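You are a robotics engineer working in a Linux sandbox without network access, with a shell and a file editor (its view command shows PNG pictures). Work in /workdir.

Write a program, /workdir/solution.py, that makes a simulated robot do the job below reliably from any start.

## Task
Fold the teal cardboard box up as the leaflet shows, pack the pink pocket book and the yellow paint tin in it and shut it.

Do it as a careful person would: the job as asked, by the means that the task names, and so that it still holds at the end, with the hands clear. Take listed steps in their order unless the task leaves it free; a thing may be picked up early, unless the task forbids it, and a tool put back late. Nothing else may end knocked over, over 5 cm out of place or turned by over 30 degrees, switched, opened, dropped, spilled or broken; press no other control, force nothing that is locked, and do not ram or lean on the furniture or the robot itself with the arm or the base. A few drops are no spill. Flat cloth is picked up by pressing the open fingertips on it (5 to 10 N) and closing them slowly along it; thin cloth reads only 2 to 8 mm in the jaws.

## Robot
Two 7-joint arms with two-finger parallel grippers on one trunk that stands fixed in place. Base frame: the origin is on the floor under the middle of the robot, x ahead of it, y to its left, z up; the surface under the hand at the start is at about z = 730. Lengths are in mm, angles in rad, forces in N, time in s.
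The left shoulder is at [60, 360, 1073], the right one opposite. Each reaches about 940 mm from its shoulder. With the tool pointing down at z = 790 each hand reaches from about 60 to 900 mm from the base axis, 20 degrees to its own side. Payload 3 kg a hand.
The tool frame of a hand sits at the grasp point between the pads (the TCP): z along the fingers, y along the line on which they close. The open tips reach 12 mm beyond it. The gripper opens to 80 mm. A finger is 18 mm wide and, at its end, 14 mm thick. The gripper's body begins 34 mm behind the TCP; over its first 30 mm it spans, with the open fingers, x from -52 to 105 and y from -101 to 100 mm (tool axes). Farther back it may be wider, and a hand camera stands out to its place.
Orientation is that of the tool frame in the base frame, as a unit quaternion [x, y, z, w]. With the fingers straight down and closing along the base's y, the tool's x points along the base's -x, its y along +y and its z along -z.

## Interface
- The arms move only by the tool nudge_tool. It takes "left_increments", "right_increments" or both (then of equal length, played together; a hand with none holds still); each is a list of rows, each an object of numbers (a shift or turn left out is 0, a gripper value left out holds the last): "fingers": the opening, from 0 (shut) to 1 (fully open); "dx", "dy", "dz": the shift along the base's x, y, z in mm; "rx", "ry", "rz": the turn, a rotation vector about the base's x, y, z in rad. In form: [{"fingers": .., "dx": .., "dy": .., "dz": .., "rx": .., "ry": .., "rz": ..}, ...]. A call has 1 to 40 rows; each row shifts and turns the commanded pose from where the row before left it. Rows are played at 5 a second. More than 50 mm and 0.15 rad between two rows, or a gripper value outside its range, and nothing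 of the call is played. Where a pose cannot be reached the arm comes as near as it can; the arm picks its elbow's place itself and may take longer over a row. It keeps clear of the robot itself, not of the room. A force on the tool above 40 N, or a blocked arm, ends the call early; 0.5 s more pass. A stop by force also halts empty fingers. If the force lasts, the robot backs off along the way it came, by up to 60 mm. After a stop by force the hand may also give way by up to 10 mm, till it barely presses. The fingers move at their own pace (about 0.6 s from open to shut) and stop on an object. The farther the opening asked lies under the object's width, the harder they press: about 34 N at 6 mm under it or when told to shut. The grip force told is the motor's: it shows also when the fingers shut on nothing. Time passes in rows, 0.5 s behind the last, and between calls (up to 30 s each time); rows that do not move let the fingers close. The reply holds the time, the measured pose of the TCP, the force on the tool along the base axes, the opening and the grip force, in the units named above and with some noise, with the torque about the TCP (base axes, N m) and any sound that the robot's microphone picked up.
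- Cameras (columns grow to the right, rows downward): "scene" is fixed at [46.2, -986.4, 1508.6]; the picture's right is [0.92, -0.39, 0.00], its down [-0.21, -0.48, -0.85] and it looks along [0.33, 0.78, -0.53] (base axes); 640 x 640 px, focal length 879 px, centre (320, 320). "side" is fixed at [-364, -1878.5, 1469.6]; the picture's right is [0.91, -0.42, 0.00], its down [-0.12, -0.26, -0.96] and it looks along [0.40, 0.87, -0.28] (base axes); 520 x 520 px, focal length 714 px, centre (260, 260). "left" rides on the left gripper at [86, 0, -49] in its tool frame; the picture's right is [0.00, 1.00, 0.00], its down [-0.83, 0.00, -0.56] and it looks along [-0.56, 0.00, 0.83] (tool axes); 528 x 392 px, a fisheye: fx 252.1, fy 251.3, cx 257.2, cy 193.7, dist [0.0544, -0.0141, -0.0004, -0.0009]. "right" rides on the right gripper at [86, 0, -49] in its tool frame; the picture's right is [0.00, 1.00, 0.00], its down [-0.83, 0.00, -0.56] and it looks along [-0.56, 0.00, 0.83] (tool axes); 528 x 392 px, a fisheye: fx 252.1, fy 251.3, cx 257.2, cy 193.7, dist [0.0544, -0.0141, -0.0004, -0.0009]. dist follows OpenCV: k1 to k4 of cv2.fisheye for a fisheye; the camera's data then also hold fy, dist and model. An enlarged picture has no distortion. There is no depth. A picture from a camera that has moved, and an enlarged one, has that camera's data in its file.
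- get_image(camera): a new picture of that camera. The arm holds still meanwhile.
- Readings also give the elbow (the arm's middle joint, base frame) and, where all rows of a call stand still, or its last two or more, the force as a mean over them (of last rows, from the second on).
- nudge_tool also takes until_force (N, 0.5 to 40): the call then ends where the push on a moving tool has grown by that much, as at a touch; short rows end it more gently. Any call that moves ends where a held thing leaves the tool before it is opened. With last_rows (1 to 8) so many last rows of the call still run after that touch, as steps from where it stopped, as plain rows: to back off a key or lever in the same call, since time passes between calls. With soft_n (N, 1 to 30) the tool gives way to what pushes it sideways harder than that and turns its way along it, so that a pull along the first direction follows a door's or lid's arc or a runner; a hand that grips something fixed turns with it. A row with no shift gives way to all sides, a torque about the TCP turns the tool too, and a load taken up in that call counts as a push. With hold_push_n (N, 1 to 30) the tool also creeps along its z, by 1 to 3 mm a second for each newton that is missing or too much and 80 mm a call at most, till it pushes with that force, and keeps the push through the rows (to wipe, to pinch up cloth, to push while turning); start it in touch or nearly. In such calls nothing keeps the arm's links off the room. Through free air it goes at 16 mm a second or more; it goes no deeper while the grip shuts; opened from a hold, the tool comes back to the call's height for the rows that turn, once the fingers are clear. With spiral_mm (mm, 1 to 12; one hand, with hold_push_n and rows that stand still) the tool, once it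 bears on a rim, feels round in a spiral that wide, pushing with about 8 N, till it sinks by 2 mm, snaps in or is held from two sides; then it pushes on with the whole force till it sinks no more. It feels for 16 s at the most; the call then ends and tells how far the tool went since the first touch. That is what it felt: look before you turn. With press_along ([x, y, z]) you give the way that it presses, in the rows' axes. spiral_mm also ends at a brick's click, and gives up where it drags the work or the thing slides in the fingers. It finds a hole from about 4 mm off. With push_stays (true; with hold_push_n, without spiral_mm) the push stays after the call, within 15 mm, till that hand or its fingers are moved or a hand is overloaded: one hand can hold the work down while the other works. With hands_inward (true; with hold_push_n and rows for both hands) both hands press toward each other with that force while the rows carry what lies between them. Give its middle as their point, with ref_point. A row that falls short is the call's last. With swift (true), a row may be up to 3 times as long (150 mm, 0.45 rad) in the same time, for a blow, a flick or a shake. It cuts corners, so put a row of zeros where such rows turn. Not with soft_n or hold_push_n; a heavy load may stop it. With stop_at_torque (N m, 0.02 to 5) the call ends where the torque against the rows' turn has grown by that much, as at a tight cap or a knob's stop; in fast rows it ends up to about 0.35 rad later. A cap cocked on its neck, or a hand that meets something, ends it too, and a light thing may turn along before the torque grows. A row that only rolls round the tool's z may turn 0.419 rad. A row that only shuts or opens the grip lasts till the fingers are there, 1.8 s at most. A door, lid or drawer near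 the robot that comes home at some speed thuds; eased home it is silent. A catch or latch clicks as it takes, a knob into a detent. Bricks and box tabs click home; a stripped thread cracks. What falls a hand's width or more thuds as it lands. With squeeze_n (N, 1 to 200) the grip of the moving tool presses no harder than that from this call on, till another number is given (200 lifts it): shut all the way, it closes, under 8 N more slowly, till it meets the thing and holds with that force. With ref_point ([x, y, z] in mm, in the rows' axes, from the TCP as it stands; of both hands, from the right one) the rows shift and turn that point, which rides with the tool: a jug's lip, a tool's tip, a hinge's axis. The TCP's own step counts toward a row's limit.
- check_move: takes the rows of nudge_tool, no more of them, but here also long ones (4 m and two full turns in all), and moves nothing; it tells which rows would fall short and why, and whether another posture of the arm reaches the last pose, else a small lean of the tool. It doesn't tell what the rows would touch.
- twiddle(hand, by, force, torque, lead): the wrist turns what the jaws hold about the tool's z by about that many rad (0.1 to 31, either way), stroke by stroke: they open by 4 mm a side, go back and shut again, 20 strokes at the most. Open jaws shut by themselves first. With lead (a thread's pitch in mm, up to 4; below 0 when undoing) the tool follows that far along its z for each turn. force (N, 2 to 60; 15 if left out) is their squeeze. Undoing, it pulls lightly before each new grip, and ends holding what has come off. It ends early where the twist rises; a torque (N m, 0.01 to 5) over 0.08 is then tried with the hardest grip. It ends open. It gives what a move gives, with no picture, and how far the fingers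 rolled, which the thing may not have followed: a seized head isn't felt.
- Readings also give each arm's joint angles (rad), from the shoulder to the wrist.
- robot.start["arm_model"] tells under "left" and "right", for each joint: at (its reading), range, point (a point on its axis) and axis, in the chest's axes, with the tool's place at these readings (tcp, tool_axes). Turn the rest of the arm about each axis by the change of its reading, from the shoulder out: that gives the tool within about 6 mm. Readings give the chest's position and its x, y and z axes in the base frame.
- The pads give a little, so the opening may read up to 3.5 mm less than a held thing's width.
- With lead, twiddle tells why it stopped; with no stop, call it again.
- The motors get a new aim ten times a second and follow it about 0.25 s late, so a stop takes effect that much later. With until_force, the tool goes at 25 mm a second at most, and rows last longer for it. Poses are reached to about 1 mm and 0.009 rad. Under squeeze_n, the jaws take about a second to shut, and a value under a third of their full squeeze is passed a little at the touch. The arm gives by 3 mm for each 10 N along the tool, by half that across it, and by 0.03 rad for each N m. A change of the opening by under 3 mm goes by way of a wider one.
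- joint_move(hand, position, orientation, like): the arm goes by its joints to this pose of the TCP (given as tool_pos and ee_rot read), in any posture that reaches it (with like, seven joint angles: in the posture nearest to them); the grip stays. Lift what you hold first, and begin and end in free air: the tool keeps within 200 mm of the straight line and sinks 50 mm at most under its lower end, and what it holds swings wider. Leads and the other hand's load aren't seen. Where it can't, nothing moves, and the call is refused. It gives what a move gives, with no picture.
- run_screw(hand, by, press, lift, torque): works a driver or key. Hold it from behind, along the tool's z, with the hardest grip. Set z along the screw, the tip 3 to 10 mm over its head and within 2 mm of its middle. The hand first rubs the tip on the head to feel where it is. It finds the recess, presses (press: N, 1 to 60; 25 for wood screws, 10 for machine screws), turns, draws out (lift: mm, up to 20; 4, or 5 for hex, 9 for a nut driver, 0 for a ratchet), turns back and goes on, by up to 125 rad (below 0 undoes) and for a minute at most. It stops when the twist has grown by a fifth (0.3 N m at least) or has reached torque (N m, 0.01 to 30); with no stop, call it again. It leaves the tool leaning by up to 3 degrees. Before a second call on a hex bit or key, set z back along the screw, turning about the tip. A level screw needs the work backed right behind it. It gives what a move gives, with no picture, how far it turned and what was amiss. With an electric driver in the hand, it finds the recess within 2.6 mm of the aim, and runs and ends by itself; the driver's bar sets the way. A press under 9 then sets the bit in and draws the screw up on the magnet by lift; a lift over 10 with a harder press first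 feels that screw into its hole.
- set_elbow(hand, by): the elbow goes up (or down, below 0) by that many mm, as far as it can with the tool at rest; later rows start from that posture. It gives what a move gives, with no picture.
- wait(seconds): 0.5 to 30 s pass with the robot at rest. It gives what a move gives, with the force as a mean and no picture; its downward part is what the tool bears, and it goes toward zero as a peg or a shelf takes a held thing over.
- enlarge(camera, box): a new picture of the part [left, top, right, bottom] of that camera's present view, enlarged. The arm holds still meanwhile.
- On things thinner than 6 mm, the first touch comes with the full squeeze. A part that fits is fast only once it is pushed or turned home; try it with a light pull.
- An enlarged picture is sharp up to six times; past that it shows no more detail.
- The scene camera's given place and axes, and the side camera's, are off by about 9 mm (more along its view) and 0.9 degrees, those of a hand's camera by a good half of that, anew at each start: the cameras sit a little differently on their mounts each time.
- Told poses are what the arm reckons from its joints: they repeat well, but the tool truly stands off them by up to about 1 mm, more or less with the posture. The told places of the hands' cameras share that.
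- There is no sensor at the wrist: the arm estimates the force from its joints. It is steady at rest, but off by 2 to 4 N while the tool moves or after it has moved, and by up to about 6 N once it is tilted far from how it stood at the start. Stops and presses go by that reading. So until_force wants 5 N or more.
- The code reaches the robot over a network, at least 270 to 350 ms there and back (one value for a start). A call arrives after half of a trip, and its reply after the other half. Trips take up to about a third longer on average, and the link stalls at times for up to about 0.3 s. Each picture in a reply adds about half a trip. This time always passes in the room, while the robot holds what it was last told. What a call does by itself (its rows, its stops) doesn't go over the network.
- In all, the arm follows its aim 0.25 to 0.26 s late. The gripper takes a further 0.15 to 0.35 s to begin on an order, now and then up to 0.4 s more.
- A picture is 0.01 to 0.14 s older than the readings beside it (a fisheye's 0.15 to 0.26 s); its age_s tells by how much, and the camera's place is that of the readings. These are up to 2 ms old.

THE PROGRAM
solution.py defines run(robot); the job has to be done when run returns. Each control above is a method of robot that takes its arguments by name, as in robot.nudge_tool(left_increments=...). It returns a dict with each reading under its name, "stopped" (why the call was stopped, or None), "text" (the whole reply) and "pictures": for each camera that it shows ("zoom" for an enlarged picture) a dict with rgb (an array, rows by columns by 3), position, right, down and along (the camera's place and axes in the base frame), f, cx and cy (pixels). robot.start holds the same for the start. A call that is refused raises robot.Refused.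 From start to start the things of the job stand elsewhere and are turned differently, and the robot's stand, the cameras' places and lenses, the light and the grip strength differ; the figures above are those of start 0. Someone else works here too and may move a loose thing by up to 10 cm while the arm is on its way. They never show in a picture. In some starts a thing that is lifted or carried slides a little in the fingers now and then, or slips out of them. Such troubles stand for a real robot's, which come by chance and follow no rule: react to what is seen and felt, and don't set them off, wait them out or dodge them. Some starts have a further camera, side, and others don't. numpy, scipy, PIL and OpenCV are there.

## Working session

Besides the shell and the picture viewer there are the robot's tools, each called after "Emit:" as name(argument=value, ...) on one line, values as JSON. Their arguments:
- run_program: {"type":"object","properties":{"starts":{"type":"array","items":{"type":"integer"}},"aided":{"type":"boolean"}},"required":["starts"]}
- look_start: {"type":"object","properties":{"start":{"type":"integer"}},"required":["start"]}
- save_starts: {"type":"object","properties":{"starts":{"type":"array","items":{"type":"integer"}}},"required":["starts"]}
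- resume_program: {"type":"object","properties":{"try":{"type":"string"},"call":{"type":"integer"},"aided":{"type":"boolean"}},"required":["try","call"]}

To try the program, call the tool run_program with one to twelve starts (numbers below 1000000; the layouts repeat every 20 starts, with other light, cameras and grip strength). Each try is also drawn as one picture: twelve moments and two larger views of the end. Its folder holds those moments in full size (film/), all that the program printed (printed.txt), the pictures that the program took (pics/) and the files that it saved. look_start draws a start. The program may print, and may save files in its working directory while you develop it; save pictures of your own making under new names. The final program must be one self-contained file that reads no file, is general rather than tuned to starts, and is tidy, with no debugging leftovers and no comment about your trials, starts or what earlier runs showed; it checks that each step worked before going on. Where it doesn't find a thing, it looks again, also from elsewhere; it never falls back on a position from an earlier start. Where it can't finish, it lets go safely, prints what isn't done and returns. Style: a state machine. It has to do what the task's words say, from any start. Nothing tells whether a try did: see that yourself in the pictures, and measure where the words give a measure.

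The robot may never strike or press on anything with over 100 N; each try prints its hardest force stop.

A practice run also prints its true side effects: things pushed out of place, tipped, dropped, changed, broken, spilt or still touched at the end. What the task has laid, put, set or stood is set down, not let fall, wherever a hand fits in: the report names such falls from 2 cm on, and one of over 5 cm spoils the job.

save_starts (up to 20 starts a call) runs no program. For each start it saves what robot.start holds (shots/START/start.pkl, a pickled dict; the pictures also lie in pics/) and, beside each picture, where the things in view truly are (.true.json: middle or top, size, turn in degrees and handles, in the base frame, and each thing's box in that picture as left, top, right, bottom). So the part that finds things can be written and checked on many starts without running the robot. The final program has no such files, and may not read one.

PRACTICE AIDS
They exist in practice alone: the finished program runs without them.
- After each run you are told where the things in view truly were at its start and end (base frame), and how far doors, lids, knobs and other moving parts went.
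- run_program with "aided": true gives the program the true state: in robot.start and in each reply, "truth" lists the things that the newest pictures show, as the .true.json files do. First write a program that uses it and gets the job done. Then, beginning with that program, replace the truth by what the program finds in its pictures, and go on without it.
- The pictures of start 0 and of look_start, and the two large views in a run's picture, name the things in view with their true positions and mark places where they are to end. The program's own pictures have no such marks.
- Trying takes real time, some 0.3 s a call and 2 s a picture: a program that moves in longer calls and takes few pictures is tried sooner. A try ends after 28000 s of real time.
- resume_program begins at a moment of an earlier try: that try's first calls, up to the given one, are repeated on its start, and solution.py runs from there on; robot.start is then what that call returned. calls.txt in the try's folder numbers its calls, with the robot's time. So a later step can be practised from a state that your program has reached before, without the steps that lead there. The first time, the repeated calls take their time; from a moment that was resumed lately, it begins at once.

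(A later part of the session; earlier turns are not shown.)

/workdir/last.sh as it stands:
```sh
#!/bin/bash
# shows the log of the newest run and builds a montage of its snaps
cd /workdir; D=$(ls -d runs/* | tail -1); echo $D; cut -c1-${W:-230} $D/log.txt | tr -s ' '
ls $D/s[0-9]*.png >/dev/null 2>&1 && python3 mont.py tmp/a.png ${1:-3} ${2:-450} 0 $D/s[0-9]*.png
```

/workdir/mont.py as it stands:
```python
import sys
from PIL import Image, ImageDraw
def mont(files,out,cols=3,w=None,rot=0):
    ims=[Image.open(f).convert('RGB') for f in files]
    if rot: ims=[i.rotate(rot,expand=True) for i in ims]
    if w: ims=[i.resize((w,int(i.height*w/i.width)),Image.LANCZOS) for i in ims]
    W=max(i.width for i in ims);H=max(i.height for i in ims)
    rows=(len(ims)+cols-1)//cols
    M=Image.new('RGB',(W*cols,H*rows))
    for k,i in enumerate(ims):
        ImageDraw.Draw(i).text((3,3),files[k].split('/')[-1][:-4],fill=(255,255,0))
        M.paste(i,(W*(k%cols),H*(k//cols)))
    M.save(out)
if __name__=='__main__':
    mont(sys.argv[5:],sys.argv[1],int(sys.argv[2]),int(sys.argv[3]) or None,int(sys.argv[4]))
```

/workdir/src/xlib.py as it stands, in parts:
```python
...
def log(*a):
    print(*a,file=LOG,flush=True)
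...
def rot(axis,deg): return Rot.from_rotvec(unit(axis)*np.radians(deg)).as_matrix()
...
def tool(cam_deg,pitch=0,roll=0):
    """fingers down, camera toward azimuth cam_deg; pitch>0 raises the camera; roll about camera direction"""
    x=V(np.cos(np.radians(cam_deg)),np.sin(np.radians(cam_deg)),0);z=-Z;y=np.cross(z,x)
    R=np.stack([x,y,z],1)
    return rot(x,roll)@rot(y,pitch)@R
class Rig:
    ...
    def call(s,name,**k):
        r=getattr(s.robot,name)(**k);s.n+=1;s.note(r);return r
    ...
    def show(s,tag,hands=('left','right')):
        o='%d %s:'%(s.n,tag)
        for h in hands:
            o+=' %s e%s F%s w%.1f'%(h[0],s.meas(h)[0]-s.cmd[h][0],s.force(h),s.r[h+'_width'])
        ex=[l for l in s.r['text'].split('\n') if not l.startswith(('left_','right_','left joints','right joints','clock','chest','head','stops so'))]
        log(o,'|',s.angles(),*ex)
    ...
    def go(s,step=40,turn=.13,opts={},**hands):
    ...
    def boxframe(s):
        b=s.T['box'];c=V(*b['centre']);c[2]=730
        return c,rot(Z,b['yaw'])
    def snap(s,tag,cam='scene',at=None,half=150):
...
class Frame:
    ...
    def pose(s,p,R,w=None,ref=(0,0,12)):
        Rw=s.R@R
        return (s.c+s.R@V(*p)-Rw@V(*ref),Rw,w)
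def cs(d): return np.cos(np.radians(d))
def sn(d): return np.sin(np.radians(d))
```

Emit:
run_program(starts=[6], aided=true)

```text
start 6: the program ran to its end; ended at 71 s after 25 calls; force stops 0; side effects: none; picture: runs/007_start6/film.png
truly, at the start (base frame, mm): teal cardboard box middle [429.0, -12.0, 731.0], turned 5.0 degrees; pink pocket book middle [390.0, 406.0, 740.0], turned 140.0 degrees; teal cardboard box inside top [429.0, -11.0, 733.0], turned 5.0 degrees; yellow paint tin middle [521.0, 395.0, 739.0], turned -83.0 degrees; teal cardboard box lid flap middle [404.0, 274.0, 731.0], turned to 0.0 degrees (shut 90.0, open 0.0); box leaflet middle [724.0, 101.0, 863.0], turned -90.0 degrees; teal cardboard box right side middle [534.0, -3.0, 731.0], turned to -0.0 degrees (shut 90.0, open 0.0); teal cardboard box right back ear middle [525.0, 97.0, 731.0], turned to 0.0 degrees (shut 90.0, open 0.0); teal cardboard box right lid wing middle [506.0, 195.0, 731.0], turned to 0.0 degrees (shut 90.0, open 0.0); teal cardboard box right front ear middle [543.0, -105.0, 731.0], turned to -0.0 degrees (shut 90.0, open 0.0); teal cardboard box back wall middle [420.0, 88.0, 731.0], turned to -0.0 degrees (shut 90.0, open 0.0); teal cardboard box lid middle [412.0, 183.0, 731.0], turned to 0.0 degrees (shut 90.0, open 0.0); teal cardboard box front wall middle [438.0, -113.0, 731.0], turned to -0.0 degrees (shut 90.0, open 0.0); teal cardboard box wall top middle [440.0, -140.0, 731.0], turned to -0.0 degrees (shut 90.0, open 0.0); teal cardboard box inner wall middle [443.0, -167.0, 731.0], turned to 0.0 degrees (shut 90.0, open 0.0); teal cardboard box left side middle [324.0, -22.0, 731.0], turned to -0.0 degrees (shut 90.0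, open 0.0)
truly, at the end (base frame, mm): teal cardboard box middle [421.0, -12.0, 731.0], turned 4.0 degrees; pink pocket book middle [390.0, 406.0, 740.0], turned 140.0 degrees; teal cardboard box inside top [421.0, -11.0, 733.0], turned 4.0 degrees; yellow paint tin middle [521.0, 395.0, 739.0], turned -83.0 degrees; teal cardboard box left side middle [315.0, -20.0, 732.0], turned to 0.1 degrees (shut 90.0, open 0.0); teal cardboard box left front ear middle [323.0, -122.0, 732.0], turned to 0.0 degrees (shut 90.0, open 0.0); teal cardboard box left back ear middle [308.0, 80.0, 732.0], turned to 0.2 degrees (shut 90.0, open 0.0); teal cardboard box front wall middle [428.0, -113.0, 732.0], turned to 0.0 degrees (shut 90.0, open 0.0); teal cardboard box back wall middle [414.0, 88.0, 732.0], turned to 0.0 degrees (shut 90.0, open 0.0); teal cardboard box wall top middle [430.0, -140.0, 732.0], turned to -0.0 degrees (shut 90.0, open 0.0); teal cardboard box inner wall middle [432.0, -167.0, 732.0], turned to -0.0 degrees (shut 90.0, open 0.0); teal cardboard box right side middle [526.0, -5.0, 732.0], turned to 0.0 degrees (shut 90.0, open 0.0); teal cardboard box left lid wing middle [311.0, 180.0, 732.0], turned to 0.0 degrees (shut 90.0, open 0.0); teal cardboard box lid middle [407.0, 183.0, 732.0], turned to -0.0 degrees (shut 90.0, open 0.0); teal cardboard box right front ear middle [533.0, -107.0, 732.0], turned to 0.0 degrees (shut 90.0, open 0.0); teal cardboard box right back ear middle [519.0, 95.0, 732.0], turned to 0.2 degrees (shut 90.0, open 0.0)
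truly, parts that move: teal cardboard box lid flap turns from 90 (shut) to 0 (open) degrees: 0 at the start, 0 to 0 on the way, 0 at the end; teal cardboard box right side turns from 90 (shut) to 0 (open) degrees: -0 at the start, -0 to -0 on the way, 0 at the end; teal cardboard box right back ear turns from 90 (shut) to 0 (open) degrees: 0 at the start, 0 to 0.2 on the way, 0.2 at the end; teal cardboard box right lid wing turns from 90 (shut) to 0 (open) degrees: 0 at the start, 0 to 0 on the way, 0 at the end; teal cardboard box right front ear turns from 90 (shut) to 0 (open) degrees: -0 at the start, -0 to -0 on the way, 0 at the end; teal cardboard box back wall turns from 90 (shut) to 0 (open) degrees: -0 at the start, -0 to -0 on the way, 0 at the end; teal cardboard box lid turns from 90 (shut) to 0 (open) degrees: 0 at the start, 0 to 0 on the way, -0 at the end; teal cardboard box front wall turns from 90 (shut) to 0 (open) degrees: -0 at the start, -0 to -0 on the way, 0 at the end
```

```bash
W=300 /workdir/last.sh
```

```text
runs/007_start6
1 vert: l e[ 0.6 -0.6 0.4] F[-0.4 2.6 -1. ] w0.0 r e[-0.3 -0.3 0.1] F[ 1.8 -0.6 -0.3] w0.0 | box [429 -12 731] y5 t0 
left hand would fall short: row 1 (row 1: the arm would meet the other arm; short by 100.0 mm and 0.0 rad; no clear posture reaches the last pose from here)
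2 p30: l e[0. 0. 0.] F[0.1 1.4 0.2] w0.0 r e[0. 0. 0.] F[ 1.2 -0.1 0.6] w0.0 | box [429 -12 731] y5 t0 left hand out of reach, approached as far as the arm can: row 5 (row 5: the arm would meet the other arm; short by 0.0 mm and 0.052 rad) right hand out of reach, approached as far as the arm can:
left hand would fall short: row 1 (row 1: the arm would meet the other arm; short by 300.0 mm and 0.0 rad; no clear posture reaches the last pose from here)
3 p50: l e[0. 0. 0.] F[-1.3 1.1 -1. ] w0.0 r e[0. 0. 0.] F[1.2 0.1 0.9] w0.0 | box [429 -12 731] y5 t0 left hand out of reach, approached as far as the arm can: row 1 (row 1: the arm would meet the other arm; short by 0.0 mm and 0.052 rad) right hand out of reach, approached as far as the arm can:
left hand would fall short: row 1 (row 1: the arm would meet the other arm; short by 299.0 mm and 0.0 rad; no clear posture reaches the last pose from here)
4 end: l e[-0.7 -0.2 0.5] F[-1.4 0.3 0.1] w0.0 r e[ 0.1 -0.7 -0.1] F[ 1.4 -0.4 -0.6] w0.0 | box [429 -12 731] y5 t0 
left hand would fall short: row 1 (row 1: the arm would meet the other arm; short by 100.0 mm and 0.0 rad; no clear posture reaches the last pose from here)
6 over: r e[-0.4 0.8 -0.3] F[-0.4 -0.7 0.6] w76.0 | box [429 -12 731] y5 t0 
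7 press: r e[0.4 0.3 3.9] F[-2.6 -2.7 11.9] w75.6 | box [429 -12 731] y5 t0 
8 pinch: r e[0.2 0.8 3.7] F[-3.5 -3.5 14.2] w69.4 | box [429 -12 731] y5 t0 
10 phi3 w69.9: r e[0.4 0.8 2.5] F[-2.6 0. 9.2] w69.0 | box [430 -12 731] y5 t0 ls=6
11 phi8 w69.4: r e[1.8 0.8 1.8] F[ 1.5 -0.4 5. ] w46.8 | box [422 -13 731] y4 t0 
12 phi14 w68.1: r e[-0. 0.3 -0.7] F[ 0.8 0.9 -0.4] w26.4 | box [415 -13 732] y4 t0 
13 phi20 w66.2: r e[ 0.5 0.9 -0. ] F[ 0.6 -0.7 -1. ] w0.0 | box [415 -13 732] y4 t0 
14 phi26 w63.6: r e[-0.4 0.5 -0.4] F[ 0.7 -0.3 -0.8] w0.0 | box [415 -13 732] y4 t0 
15 phi32 w60.4: r e[ 0.3 0.2 -0.2] F[ 1.3 -0.7 -0.8] w0.0 | box [415 -13 732] y4 t0 
17 open: r e[0.3 0.2 2.1] F[-1.1 1.8 7.3] w78.4 | box [420 -12 731] y4 t0 
18 up: r e[ 0.2 0.2 -0.5] F[ 0. -0.2 0.7] w80.0 | box [421 -12 731] y4 t0 
19 wait: r e[ 0.5 -0. -0.8] F[ 0.1 -0.1 0.6] w80.0 | box [421 -12 731] y4 t0 
20 wait: r e[ 0.5 -0. -0.8] F[-0.1 0. 0.8] w80.0 | box [421 -12 731] y4 t0 
```

View /workdir/tmp/a.png

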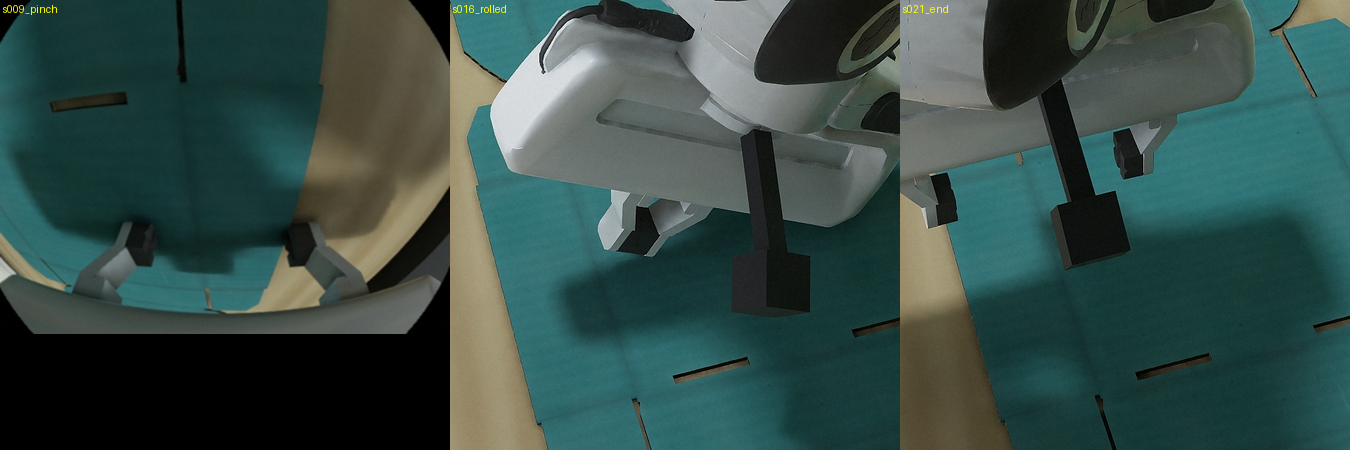

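```bash
cd /workdir && cat > src/e2.py <<'E'
def run(robot):
    g=Rig(robot);g.cams=robot.start['pictures']
    H=('right',)
    RR=tool(-90,0)
    for s,sq,zp,W in((-1,8,-2,70),(-1,14,-3,70),(-1,20,-5,70),(1,14,-3,58),(1,20,-5,58)):
        nm='left side' if s<0 else 'right side'
        if g.T[nm]['now']>5: continue
        B=Frame(*g.boxframe())
        def P(x,z,phi,w,cmdw):
            return B.pose((-s*x,0,z),rot(Y,-s*phi)@RR,cmdw,(0,s*(w/2+10),12))
        x0=-129.5+W+10
        g.go(right=[P(x0,80,-1.5,W+6,W+6),P(x0,8,-1.5,W+6,W+6)])
        g.go(right=P(x0,2,-2,W+6,W+6),step=3);g.show('press sq%d'%sq,H)
        g.go(right=[P(x0,2,-2,W+3,0),P(x0,zp,-2,W,0)]+[P(x0,zp,-2,W,0)]*4,opts=dict(squeeze_n=sq));g.show('pinch',H)
        def Q(phi):
            D=x0+81.5;w=D*cs(phi)+np.sqrt(48**2-(D*sn(phi))**2)-10
            return P(x0,zp,phi,w,None)
        for phis in((1,4,8),(12,16),(20,24),(28,32)):
            g.go(right=[Q(p) for p in phis]);g.show('phi%d'%phis[-1],H)
            log('    T',g.r['right_torque'],g.r['right_finger_force'])
            if g.r['right_width']<40:break
        g.snap('rolled',cam='right')
        g.go(right=[Q(phis[-1])[:2]+(80,)]*2);g.show('open',H)
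        g.go(right=P(x0,80,0,80,80))
        g.snap('end',cam='scene');g.show('up',H)
        g.call('wait',seconds=20);g.show('wait',H)
E
cat src/xlib.py src/e2.py > solution.py
```

```text
(no output)
```

Emit:
run_program(starts=[6], aided=true)

```text
start 6: the program ran to its end; ended at 182 s after 54 calls; force stops 6, the hardest at 40 N; side effects: none; picture: runs/008_start6/film.png
truly, at the start (base frame, mm): teal cardboard box middle [429.0, -12.0, 731.0], turned 5.0 degrees; pink pocket book middle [390.0, 406.0, 740.0], turned 140.0 degrees; teal cardboard box inside top [429.0, -11.0, 733.0], turned 5.0 degrees; yellow paint tin middle [521.0, 395.0, 739.0], turned -83.0 degrees; teal cardboard box lid flap middle [404.0, 274.0, 731.0], turned to 0.0 degrees (shut 90.0, open 0.0); box leaflet middle [724.0, 101.0, 863.0], turned -90.0 degrees; teal cardboard box right side middle [534.0, -3.0, 731.0], turned to -0.0 degrees (shut 90.0, open 0.0); teal cardboard box right back ear middle [525.0, 97.0, 731.0], turned to 0.0 degrees (shut 90.0, open 0.0); teal cardboard box right lid wing middle [506.0, 195.0, 731.0], turned to 0.0 degrees (shut 90.0, open 0.0); teal cardboard box right front ear middle [543.0, -105.0, 731.0], turned to -0.0 degrees (shut 90.0, open 0.0); teal cardboard box back wall middle [420.0, 88.0, 731.0], turned to -0.0 degrees (shut 90.0, open 0.0); teal cardboard box lid middle [412.0, 183.0, 731.0], turned to 0.0 degrees (shut 90.0, open 0.0); teal cardboard box front wall middle [438.0, -113.0, 731.0], turned to -0.0 degrees (shut 90.0, open 0.0); teal cardboard box wall top middle [440.0, -140.0, 731.0], turned to -0.0 degrees (shut 90.0, open 0.0); teal cardboard box inner wall middle [443.0, -167.0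, 731.0], turned to 0.0 degrees (shut 90.0, open 0.0); teal cardboard box left side middle [324.0, -22.0, 731.0], turned to -0.0 degrees (shut 90.0, open 0.0)
truly, at the end (base frame, mm): teal cardboard box middle [415.0, -2.0, 731.0], turned 3.0 degrees; pink pocket book middle [390.0, 406.0, 740.0], turned 140.0 degrees; teal cardboard box inside top [415.0, -1.0, 733.0], turned 3.0 degrees; yellow paint tin middle [521.0, 395.0, 739.0], turned -83.0 degrees; teal cardboard box right side middle [520.0, 3.0, 732.0], turned to 0.0 degrees (shut 90.0, open 0.0); teal cardboard box right back ear middle [515.0, 104.0, 732.0], turned to 0.9 degrees (shut 90.0, open 0.0); teal cardboard box right front ear middle [526.0, -99.0, 732.0], turned to 0.7 degrees (shut 90.0, open 0.0); box leaflet middle [731.0, 102.0, 863.0], turned -90.0 degrees; teal cardboard box back wall middle [409.0, 98.0, 732.0], turned to 0.0 degrees (shut 90.0, open 0.0); teal cardboard box front wall middle [420.0, -103.0, 732.0], turned to 0.0 degrees (shut 90.0, open 0.0); teal cardboard box wall top middle [422.0, -130.0, 732.0], turned to -0.0 degrees (shut 90.0, open 0.0); teal cardboard box right lid wing middle [499.0, 202.0, 732.0], turned to 0.2 degrees (shut 90.0, open 0.0); teal cardboard box inner wall middle [423.0, -157.0, 732.0], turned to -0.0 degrees (shut 90.0, open 0.0); teal cardboard box lid middle [404.0, 194.0, 732.0], turned to -0.0 degrees (shut 90.0, open 0.0); teal cardboard box left side middle [310.0, -8.0, 734.0], turned to 6.7 degrees (shut 90.0, open 0.0); teal cardboard box left back ear middle [304.0, 92.0, 734.0], turned to 0.2 degrees (shut 90.0, open 0.0)
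truly, parts that move: teal cardboard box lid flap turns from 90 (shut) to 0 (open) degrees: 0 at the start, 0 to 0 on the way, 0 at the end; teal cardboard box right side turns from 90 (shut) to 0 (open) degrees: -0 at the start, -0.1 to 0.4 on the way, 0 at the end; teal cardboard box right back ear turns from 90 (shut) to 0 (open) degrees: 0 at the start, 0 to 0.9 on the way, 0.9 at the end; teal cardboard box right lid wing turns from 90 (shut) to 0 (open) degrees: 0 at the start, 0 to 0.2 on the way, 0.2 at the end; teal cardboard box right front ear turns from 90 (shut) to 0 (open) degrees: -0 at the start, -0 to 0.7 on the way, 0.7 at the end; teal cardboard box back wall turns from 90 (shut) to 0 (open) degrees: -0 at the start, -0 to 0.1 on the way, 0 at the end; teal cardboard box lid turns from 90 (shut) to 0 (open) degrees: 0 at the start, -0.2 to 0 on the way, -0 at the end; teal cardboard box front wall turns from 90 (shut) to 0 (open) degrees: -0 at the start, -0 to 0.5 on the way, 0 at the end
```

```bash
W=300 /workdir/last.sh 4 400
```

```text
runs/008_start6
2 press sq8: r e[0.4 0.7 2.5] F[-1.5 -0.9 7.2] w76.0 | box [429 -12 731] y5 t0 
3 pinch: r e[0.2 1.1 6. ] F[-2.6 -3. 17.4] w70.0 | box [429 -12 731] y5 t0 
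4 phi8: r e[2.4 1.4 3.9] F[4.1 0.9 7.9] w52.6 | box [424 -12 731] y5 t0 
 T [-0.03, -0.33, 0.11] 1.0
5 phi16: r e[1.8 1.1 2. ] F[ 3.9 0.9 -0.1] w35.0 | box [417 -13 731] y4 t0 
 T [-0.11, 0.23, -0.06] 0.0
7 open: r e[0. 0. 0.] F[2.3 1.1 2.7] w75.0 | box [434 -10 731] y5 t0 stopped in row 1 (right hand): the force on the tool passed its limit at 40 N (the readings are from after the stop); the commanded pose is now the measured one
9 up: r e[-0.8 -0.9 -2.8] F[-0.5 0. 0. ] w80.0 | box [434 -10 732] y5 t0 taken
10 wait: r e[-0.6 -0.6 -2.7] F[-0.4 0.2 0.2] w80.0 | box [434 -10 732] y5 t0 
12 press sq14: r e[-0.4 -0.4 2.2] F[-2.7 -3.6 12.6] w75.4 | box [434 -9 731] y5 t0 
13 pinch: r e[-1.8 -0. 7.1] F[-8. -6.4 27.8] w68.0 | box [433 -9 731] y5 t0 
14 phi8: r e[-1. 0.5 4.7] F[-4.8 -2.1 16.8] w67.0 | box [434 -9 731] y5 t0 ls=13
 T [-0.2, -0.71, -0.18] 12.3
15 phi16: r e[3.1 1. 2.3] F[ 4.3 2. 12.9] w41.4 | box [427 -10 731] y4 t0 ls=4
 T [0.13, -0.28, 0.06] 0.6
16 phi24: r e[-1.1 -1.1 -2.2] F[0.7 0.4 0.5] w3.2 | box [413 -12 731] y3 t0 ls=4
 T [0.0, 0.26, -0.09] 0.2
18 open: r e[0. 0. 0.] F[ 3.5 -0.4 3.8] w73.8 | box [441 -6 731] y5 t0 ls=5 stopped in row 1 (right hand): the force on the tool passed its limit at 40 N (the readings are from after the stop); the commanded pose is now the measured one
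20 up: r e[-0.5 -0.2 -2.5] F[-0.2 -0.4 -0.9] w79.6 | box [439 -6 731] y5 t0 ls=5 taken
21 wait: r e[-0.9 -0. -2.6] F[-0.3 -0.3 -0.4] w79.6 | box [439 -6 731] y5 t0 ls=5
23 press sq20: r e[-0.5 -0.3 2.2] F[-2.7 -3.9 11.5] w74.8 | box [439 -6 731] y5 t0 ls=5
24 pinch: r e[0. 0. 0.] F[-0.1 0. -0.4] w65.2 | box [455 -4 731] y5 t0 ls=7 stopped in row 3 (right hand): the force on the tool passed its limit at 40 N (the readings are from after the stop); the commanded pose is now the measured one
25 phi8: r e[-0.3 0.5 6.4] F[-7.5 -1.5 18.7] w62.8 | box [456 -3 731] y5 t0 ls=7
 T [0.14, -0.54, -0.17] 0.0
26 phi16: r e[-0.5 0.7 5.7] F[-6.2 -2.9 19. ] w62.4 | box [457 -3 731] y5 t0 ls=7
 T [0.06, -0.5, -0.33] 0.0
27 phi24: r e[-0.7 0.7 6.2] F[-6.5 -4. 22.5] w61.6 | box [457 -3 731] y5 t0 ls=7
 T [-0.04, -0.53, -0.18] 0.0
28 phi32: r e[-1.5 0.9 6.9] F[-8.4 -4.3 27.2] w60.2 | box [457 -3 731] y4 t0 ls=7
 T [-0.03, -0.61, -0.13] 0.1
30 open: r e[-0.3 2.9 12.5] F[-0.8 1. 8.1] w78.8 | box [466 0 731] y5 t0 ls=7
32 up: r e[ 0.3 -0.9 -1.2] F[ 0.1 0.1 -1.1] w80.0 | box [466 -2 731] y5 t0 ls=7 taken
33 wait: r e[ 0.3 -0.8 -1.3] F[ 0.8 0.4 -0.4] w80.0 | box [466 -2 731] y5 t0 ls=7
35 press sq14: r e[0. 0. 0.] F[ 0. -0.2 0.9] w64.0 | box [466 -2 731] y5 t0 ls=7 the right forearm leant on something, up to 51 N hardest press of base, trunk or arm so far: 51 N stopped in row 5 (right hand): the arm was blocked (forearm on something outside); the commanded pose is now the measu
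36 pinch: r e[0. 0. 0.] F[0.7 1. 1. ] w72.0 | box [466 -2 731] y5 t0 ls=7 hardest press of base, trunk or arm so far: 51 N stopped in row 3 (right hand): the force on the tool passed its limit at 40 N (the readings are from after the stop); the commanded pose is now the measured one
37 phi8: r e[0. 0. 0.] F[1.8 0.3 1.5] w69.0 | box [464 -1 731] y5 t0 ls=7 hardest press of base, trunk or arm so far: 51 N stopped in row 3 (right hand): the force on the tool passed its limit at 40 N (the readings are from after the stop); the commanded pose is now the measured one
 T [0.1, 0.36, -0.12] 0.0
38 phi16: r e[0.7 1. 7.3] F[ 0.5 -0.8 15.5] w65.2 | box [465 -1 731] y5 t0 ls=7 hardest press of base, trunk or arm so far: 51 N
 T [-0.09, 0.96, -0.29] 0.1
39 phi24: r e[0.8 1. 8.5] F[ 0.4 -0.9 18.2] w64.4 | box [465 -1 731] y5 t0 ls=7 hardest press of base, trunk or arm so far: 51 N
 T [0.06, 0.7, -0.27] 0.0
40 phi32: r e[0.1 1.2 9.3] F[ 3.4 -0.9 21.6] w63.2 | box [465 -1 731] y5 t0 ls=7 hardest press of base, trunk or arm so far: 51 N
 T [0.0, 0.56, -0.34] 0.2
42 open: r e[ 0. 0.6 14.6] F[1.6 0.8 7.8] w78.8 | box [458 -1 731] y5 t0 ls=7 hardest press of base, trunk or arm so far: 51 N
44 up: r e[-0.7 -0.2 -0.3] F[ 1.2 -0.9 -0.5] w80.0 | box [458 -2 732] y5 t0 ls=7 taken
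45 wait: r e[-0.4 -0.1 -0.1] F[ 1.6 -0.7 0.2] w80.0 | box [458 -2 732] y5 t0 ls=7 hardest press of base, trunk or arm so far: 51 N
47 press sq20: r e[ 0. -0.9 2.2] F[-1.5 -0.9 4.6] w64.2 | box [458 -2 731] y5 t0 ls=7 hardest press of base, trunk or arm so far: 51 N
48 pinch: r e[0. 0. 0.] F[0.7 0.5 0.3] w7.4 | box [438 -4 732] y5 t0 ls=7 rbe=1 rfe=1 hardest press of base, trunk or arm so far: 51 N stopped in row 4 (right hand): the force on the tool passed its limit at 40 N (the readings are from after the stop); the commanded pose is now the measured one
49 phi8: r e[3. 0.2 5.6] F[ 1.7 -0.9 10.6] w19.8 | box [438 -4 731] y5 t0 ls=7 rbe=1 rfe=1 hardest press of base, trunk or arm so far: 51 N
 T [0.13, 0.26, -0.22] 0.1
51 open: r e[ 4.9 0.8 10.2] F[ 2.1 -0.1 7.2] w78.8 | box [416 -2 731] y3 t0 ls=7 rbe=1 rfe=1 hardest press of base, trunk or arm so far: 51 N
53 up: r e[ 0.4 -0.4 0. ] F[0.3 1.3 0.1] w79.6 | box [415 -2 731] y3 t0 ls=7 rbe=1 rfe=1 taken
54 wait: r e[ 0.3 -0.3 -0.3] F[0.1 0.6 0.6] w79.6 | box [415 -2 731] y3 t0 ls=7 rbe=1 rfe=1 hardest press of base, trunk or arm so far: 51 N
```

View /workdir/tmp/a.png

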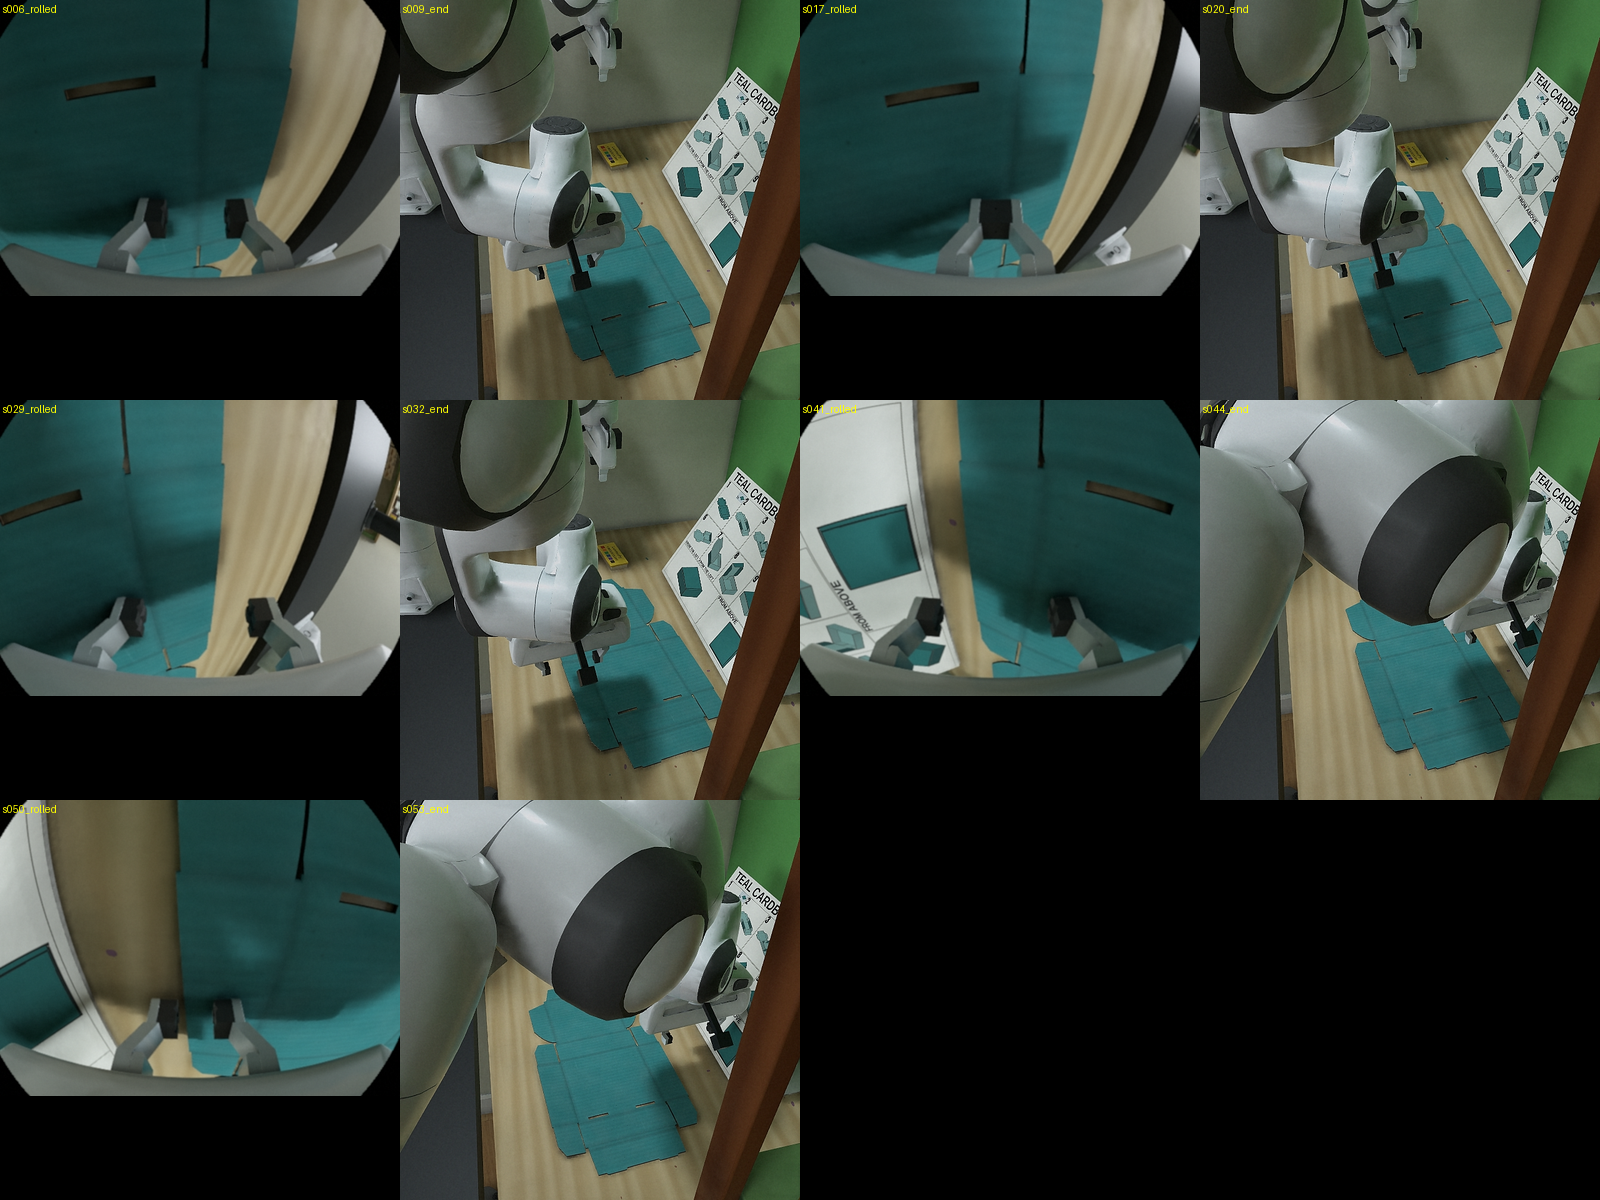

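```bash
cd /workdir && sed -i "s/'head','stops so'))/'head','stops so','hardest','taken'))/" src/xlib.py && cat > src/e2.py <<'E'
def run(robot):
    g=Rig(robot);g.cams={'scene':g.call('get_image',camera='scene')['pictures']['scene']}
    H=('right',)
    RR=tool(-90,0);s=-1;W=70;zp=0
    B=Frame(*g.boxframe())
    def P(x,z,phi,w,cmdw):
        return B.pose((-s*x,0,z),rot(Y,-s*phi)@RR,cmdw,(0,s*(w/2+10),12))
    x0=-129.5+W+10
    g.go(right=[P(x0,80,-1.5,W+6,W+6),P(x0,8,-1.5,W+6,W+6)])
    g.go(right=P(x0,2,-1,W+6,W+6),step=3);g.show('press',H)
    g.go(right=[P(x0,2,-1,W+3,0),P(x0,zp,-1,W,0)]+[P(x0,zp,-1,W,0)]*4,opts=dict(squeeze_n=10));g.show('pinch',H)
    def Q(phi):
        D=x0+81.5;w=D*cs(phi)+np.sqrt(48**2-(D*sn(phi))**2)-10
        return P(x0,zp,phi,w,None)
    for phis in((1,4,8),(12,16),(20,24),(28,32)):
        g.go(right=[Q(p) for p in phis]);g.show('phi%d'%phis[-1],H)
        log('    T',g.r['right_torque'],g.r['right_finger_force'])
    g.go(right=[P(x0,zp+3,32,70,70),P(x0,zp+10,32,80,80),P(x0,60,20,80,80),P(x0,80,0,80,80)]);g.show('up',H)
    log('    T',g.r['right_torque'])
    B=Frame(*g.boxframe())
    RL=tool(90,-10);RR=tool(180,0);ref=(-8.75,0,12)
    g.go(right=B.pose((-140,-60,80),RR,0,ref));g.show('r over')
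    g.go(left=B.pose((60,60,150),RL,0),right=B.pose((-140,-60,4),RR,0,ref));g.show('over')
    g.go(left=[B.pose((60,60,15),RL,0),B.pose((60,60,6),RL,0),B.pose((60,60,1),RL,0)]);g.show('hold')
    RR=tool(180,-20)
    for x,z in((-125,6),(-110,6),(-100,10),(-95,25),(-83,40),(-125,40),(-70,40),(-60,38),(-115,40),(-60,38),(-50,28),(-110,40),(-50,28),(-42,14),(-60,40),(-110,40)):
        g.go(right=B.pose((x,-60,z),RR,0,ref),step=10);g.show('p%d %d'%(x,z),H)
    for k in(3,30):
        g.call('wait',seconds=k);g.show('wait',H)
E
cat src/xlib.py src/e2.py > solution.py; sed -n 30,35p runs/008_start6/calls.txt
```

```text
30 86.5 s nudge_tool
31 88.4 s nudge_tool
32 88.7 s get_image
33 110.1 s wait
34 112.6 s nudge_tool
35 115.5 s nudge_tool
```

Emit:
resume_program(try="008_start6", call=33, aided=true)

```text
start 6: the program ran to its end; ended at 193 s after 30 calls; force stops 6, the hardest at 40 N; side effects: bx is still touched; picture: runs/009_start6/film.png
truly, at the start (base frame, mm): teal cardboard box middle [429.0, -12.0, 731.0], turned 5.0 degrees; pink pocket book middle [390.0, 406.0, 740.0], turned 140.0 degrees; teal cardboard box inside top [429.0, -11.0, 733.0], turned 5.0 degrees; yellow paint tin middle [521.0, 395.0, 739.0], turned -83.0 degrees; teal cardboard box lid flap middle [404.0, 274.0, 731.0], turned to 0.0 degrees (shut 90.0, open 0.0); box leaflet middle [724.0, 101.0, 863.0], turned -90.0 degrees; teal cardboard box right side middle [534.0, -3.0, 731.0], turned to -0.0 degrees (shut 90.0, open 0.0); teal cardboard box right back ear middle [525.0, 97.0, 731.0], turned to 0.0 degrees (shut 90.0, open 0.0); teal cardboard box right lid wing middle [506.0, 195.0, 731.0], turned to 0.0 degrees (shut 90.0, open 0.0);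 teal cardboard box right front ear middle [543.0, -105.0, 731.0], turned to -0.0 degrees (shut 90.0, open 0.0); teal cardboard box back wall middle [420.0, 88.0, 731.0], turned to -0.0 degrees (shut 90.0, open 0.0); teal cardboard box lid middle [412.0, 183.0, 731.0], turned to 0.0 degrees (shut 90.0, open 0.0); teal cardboard box front wall middle [438.0, -113.0, 731.0], turned to -0.0 degrees (shut 90.0, open 0.0); teal cardboard box wall top middle [440.0, -140.0, 731.0], turned to -0.0 degrees (shut 90.0, open 0.0); teal cardboard box inner wall middle [443.0, -167.0, 731.0], turned to 0.0 degrees (shut 90.0, open 0.0); teal cardboard box left side middle [324.0, -22.0, 731.0], turned to -0.0 degrees (shut 90.0, open 0.0)
truly, at the end (base frame, mm): teal cardboard box middle [524.0, 1.0, 731.0], turned 6.0 degrees; pink pocket book middle [390.0, 406.0, 740.0], turned 140.0 degrees; teal cardboard box inside top [524.0, 3.0, 733.0], turned 6.0 degrees; yellow paint tin middle [521.0, 395.0, 739.0], turned -83.0 degrees; teal cardboard box back wall middle [514.0, 102.0, 731.0], turned to 0.0 degrees (shut 90.0, open 0.0); teal cardboard box left front ear middle [429.0, -111.0, 734.0], turned to 0.1 degrees (shut 90.0, open 0.0); teal cardboard box right back ear middle [619.0, 111.0, 732.0], turned to 0.4 degrees (shut 90.0, open 0.0); teal cardboard box left side middle [419.0, -9.0, 734.0], turned to 6.4 degrees (shut 90.0, open 0.0); teal cardboard box right side middle [629.0, 12.0, 732.0], turned to 0.3 degrees (shut 90.0, open 0.0); teal cardboard box lid middle [505.0, 197.0, 731.0], turned to -0.0 degrees (shut 90.0, open 0.0); teal cardboard box left back ear middle [409.0, 91.0, 734.0], turned to 0.3 degrees (shut 90.0, open 0.0); teal cardboard box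 right lid wing middle [599.0, 209.0, 732.0], turned to 0.1 degrees (shut 90.0, open 0.0); teal cardboard box front wall middle [534.0, -99.0, 732.0], turned to 0.1 degrees (shut 90.0, open 0.0); teal cardboard box wall top middle [536.0, -126.0, 732.0], turned to -0.1 degrees (shut 90.0, open 0.0); teal cardboard box left lid wing middle [410.0, 190.0, 732.0], turned to 0.1 degrees (shut 90.0, open 0.0); teal cardboard box right front ear middle [639.0, -90.0, 732.0], turned to 0.1 degrees (shut 90.0, open 0.0)
truly, parts that move: teal cardboard box lid flap turns from 90 (shut) to 0 (open) degrees: 0 at the start, 0 to 0 on the way, 0 at the end; teal cardboard box right side turns from 90 (shut) to 0 (open) degrees: -0 at the start, -0 to 0.4 on the way, 0.3 at the end; teal cardboard box right back ear turns from 90 (shut) to 0 (open) degrees: 0 at the start, 0 to 0.4 on the way, 0.4 at the end; teal cardboard box right lid wing turns from 90 (shut) to 0 (open) degrees: 0 at the start, 0 to 0.1 on the way, 0.1 at the end; teal cardboard box right front ear turns from 90 (shut) to 0 (open) degrees: -0 at the start, -0 to 0.6 on the way, 0.1 at the end; teal cardboard box back wall turns from 90 (shut) to 0 (open) degrees: -0 at the start, -0 to 0.1 on the way, 0 at the end; teal cardboard box lid turns from 90 (shut) to 0 (open) degrees: 0 at the start, -0.2 to 0 on the way, -0 at the end; teal cardboard box front wall turns from 90 (shut) to 0 (open) degrees: -0 at the start, -0 to 0.5 on the way, 0.1 at the end
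```

```bash
W=300 /workdir/last.sh 4 400
```

```text
runs/009_start6
3 press: r e[0.4 0.3 1.6] F[ 0.3 -1.5 4. ] w76.0 | box [466 -2 731] y5 t0 ls=7
4 pinch: r e[-1. 0.8 3.8] F[-3.4 -2. 10.5] w55.6 | box [472 0 731] y6 t0 ls=8
5 phi8: r e[-0.6 1.2 1.8] F[-2.6 0.4 7.3] w41.6 | box [479 1 731] y6 t0 ls=17
 T [-0.08, -0.28, -0.15] 9.8
6 phi16: r e[-0.8 0.8 0. ] F[1.5 1.2 0. ] w27.8 | box [484 1 732] y5 t0 ls=5
 T [-0.09, 0.34, -0.09] 0.1
7 phi24: r e[-0.6 0.9 0.3] F[1. 0.4 0. ] w0.0 | box [484 1 732] y5 t0 ls=5
 T [-0.08, 0.16, 0.05] 17.5
8 phi32: r e[0. 0. 0.] F[1.1 0.3 0.3] w0.0 | box [484 1 732] y5 t0 ls=5 the right forearm leant on something, up to 12 N stopped in row 2 (right hand): the arm was blocked (forearm on something outside); the commanded pose is now the measured one
 T [0.01, 0.18, 0.01] 17.1
9 up: r e[0. 0. 0.] F[-2.6 0.8 11.5] w77.8 | box [495 3 731] y5 t0 ls=5 the right forearm leant on something, up to 28 N stopped in row 2 (right hand): the arm was blocked (forearm on something outside); the commanded pose is now the measured one
 T [-0.07, -0.25, 0.04]
10 r over: l e[ 0.1 0. -0.1] F[-0.1 0.9 -1.8] w80.0 r e[ 0.6 -1.3 -4.3] F[-0.3 1.4 0.1] w20.0 | box [496 0 732] y5 t0 ls=5
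11 over: l e[0. 0. 0.] F[ 2.5 -0.5 -2.1] w0.0 r e[0. 0. 0.] F[ 0.3 -0.6 0.2] w0.0 | box [496 0 732] y5 t0 ls=5 stopped in row 4 (right hand): the force on the tool passed its limit at 40 N (the readings are from after the stop); the commanded pose is now the measured one
12 hold: l e[-1.3 1.8 3.6] F[-2.4 2.4 8.3] w0.0 r e[0.4 0.8 0. ] F[ 0.6 -0.1 0.9] w0.0 | box [496 -1 731] y5 t0 ls=5
13 p-125 6: r e[0. 0. 0.] F[0.2 0.2 1.5] w0.0 | box [498 -1 731] y5 t0 ls=4 stopped in row 3 (right hand): the force on the tool passed its limit at 40 N (the readings are from after the stop); the commanded pose is now the measured one
14 p-110 6: r e[0. 0. 0.] F[-0.3 -1.1 1.3] w0.0 | box [504 0 731] y7 t0 ls=4 rfe=1 stopped in row 2 (right hand): the force on the tool passed its limit at 40 N (the readings are from after the stop); the commanded pose is now the measured one
15 p-100 10: r e[-0. 1. -0.2] F[-1. -1.3 0.8] w0.0 | box [524 1 732] y6 t0 ls=6
16 p-95 25: r e[-0.3 0.6 -0.5] F[ 0.3 -1.4 0.4] w0.0 | box [524 1 731] y6 t0 ls=6
17 p-83 40: r e[-0.5 0.2 0. ] F[ 0. -0.7 -0.3] w0.0 | box [524 1 731] y6 t0 ls=6
18 p-125 40: r e[-0. 0.9 -0.3] F[ 0.9 -0.3 0.7] w0.0 | box [524 1 731] y6 t0 ls=6
19 p-70 40: r e[-0.6 0.4 -0.6] F[-1.3 0.3 -0.4] w0.0 | box [524 1 731] y6 t0 ls=6
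20 p-60 38: r e[-0.7 0.4 -0.3] F[-1.2 0.2 0.4] w0.0 | box [524 1 731] y6 t0 ls=6
21 p-115 40: r e[-0.3 0.8 -0.6] F[1.7 0.3 1.1] w0.0 | box [524 1 731] y6 t0 ls=6
22 p-60 38: r e[-0.6 0.7 0.1] F[-1.4 -0.2 -0.9] w0.0 | box [524 1 731] y6 t0 ls=6
23 p-50 28: r e[-0.7 0.7 -0.5] F[-0.9 -0.6 0.7] w0.0 | box [524 1 731] y6 t0 ls=6
24 p-110 40: r e[-0.7 0.7 -0.4] F[0.6 0.2 0.1] w0.0 | box [524 1 731] y6 t0 ls=6
25 p-50 28: r e[-0.4 0.7 -0.7] F[-1.2 -0.7 1.5] w0.0 | box [524 1 731] y6 t0 ls=6
26 p-42 14: r e[-0.6 0.3 -0.4] F[-1.3 -0.6 1. ] w0.0 | box [524 1 731] y6 t0 ls=6
27 p-60 40: r e[-0.7 0.4 -1.2] F[ 0.1 -0.7 0.6] w0.0 | box [524 1 731] y6 t0 ls=6
28 p-110 40: r e[-0.6 0.2 0. ] F[-1.3 -0.3 0.9] w0.0 | box [524 1 731] y6 t0 ls=6
29 wait: r e[-0.7 0.3 -0.1] F[-1.4 -0.4 0.8] w0.0 | box [524 1 731] y6 t0 ls=6
30 wait: r e[-0.7 0.3 -0.1] F[-1.8 -1. 1.5] w0.0 | box [524 1 731] y6 t0 ls=6
```

```bash
cd /workdir && cat > tmp/top.py <<'E'
import pickle,numpy as np,cv2
ims=[]
k=.4
for s in range(20):
    p=pickle.load(open(f'shots/{s}/start.pkl','rb'))['pictures']['scene']
    Y,X=np.meshgrid(600-np.arange(400)/k,1000-np.arange(360)/k)
    P=np.stack([X,Y,0*X+730],-1)
    d=P-p['position'];z=d@p['along']
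    u=(d@p['right'])/z*p['f']+p['cx']-.5;v=(d@p['down'])/z*p['f']+p['cy']-.5
    im=cv2.remap(p['rgb'],u.astype('f4'),v.astype('f4'),cv2.INTER_AREA)
    im=(255*(im/255.)**.7).astype('u1')
    for x in range(200,1000,100):
        cv2.putText(im,str(x),(0,int((1000-x)*k)+3),0,.3,(255,255,0))
        for y in range(-300,600,100): cv2.circle(im,(int((600-y)*k),int((1000-x)*k)),1,(255,0,0) if y else (255,255,0),-1)
    cv2.putText(im,str(s),(30,25),0,.8,(255,255,255),2)
    ims.append(im)
cv2.imwrite('tmp/a.png',np.vstack([np.hstack(ims[i:i+5]) for i in range(0,20,5)])[...,::-1])
E
python3 tmp/top.py
```

```text
(no output)
```

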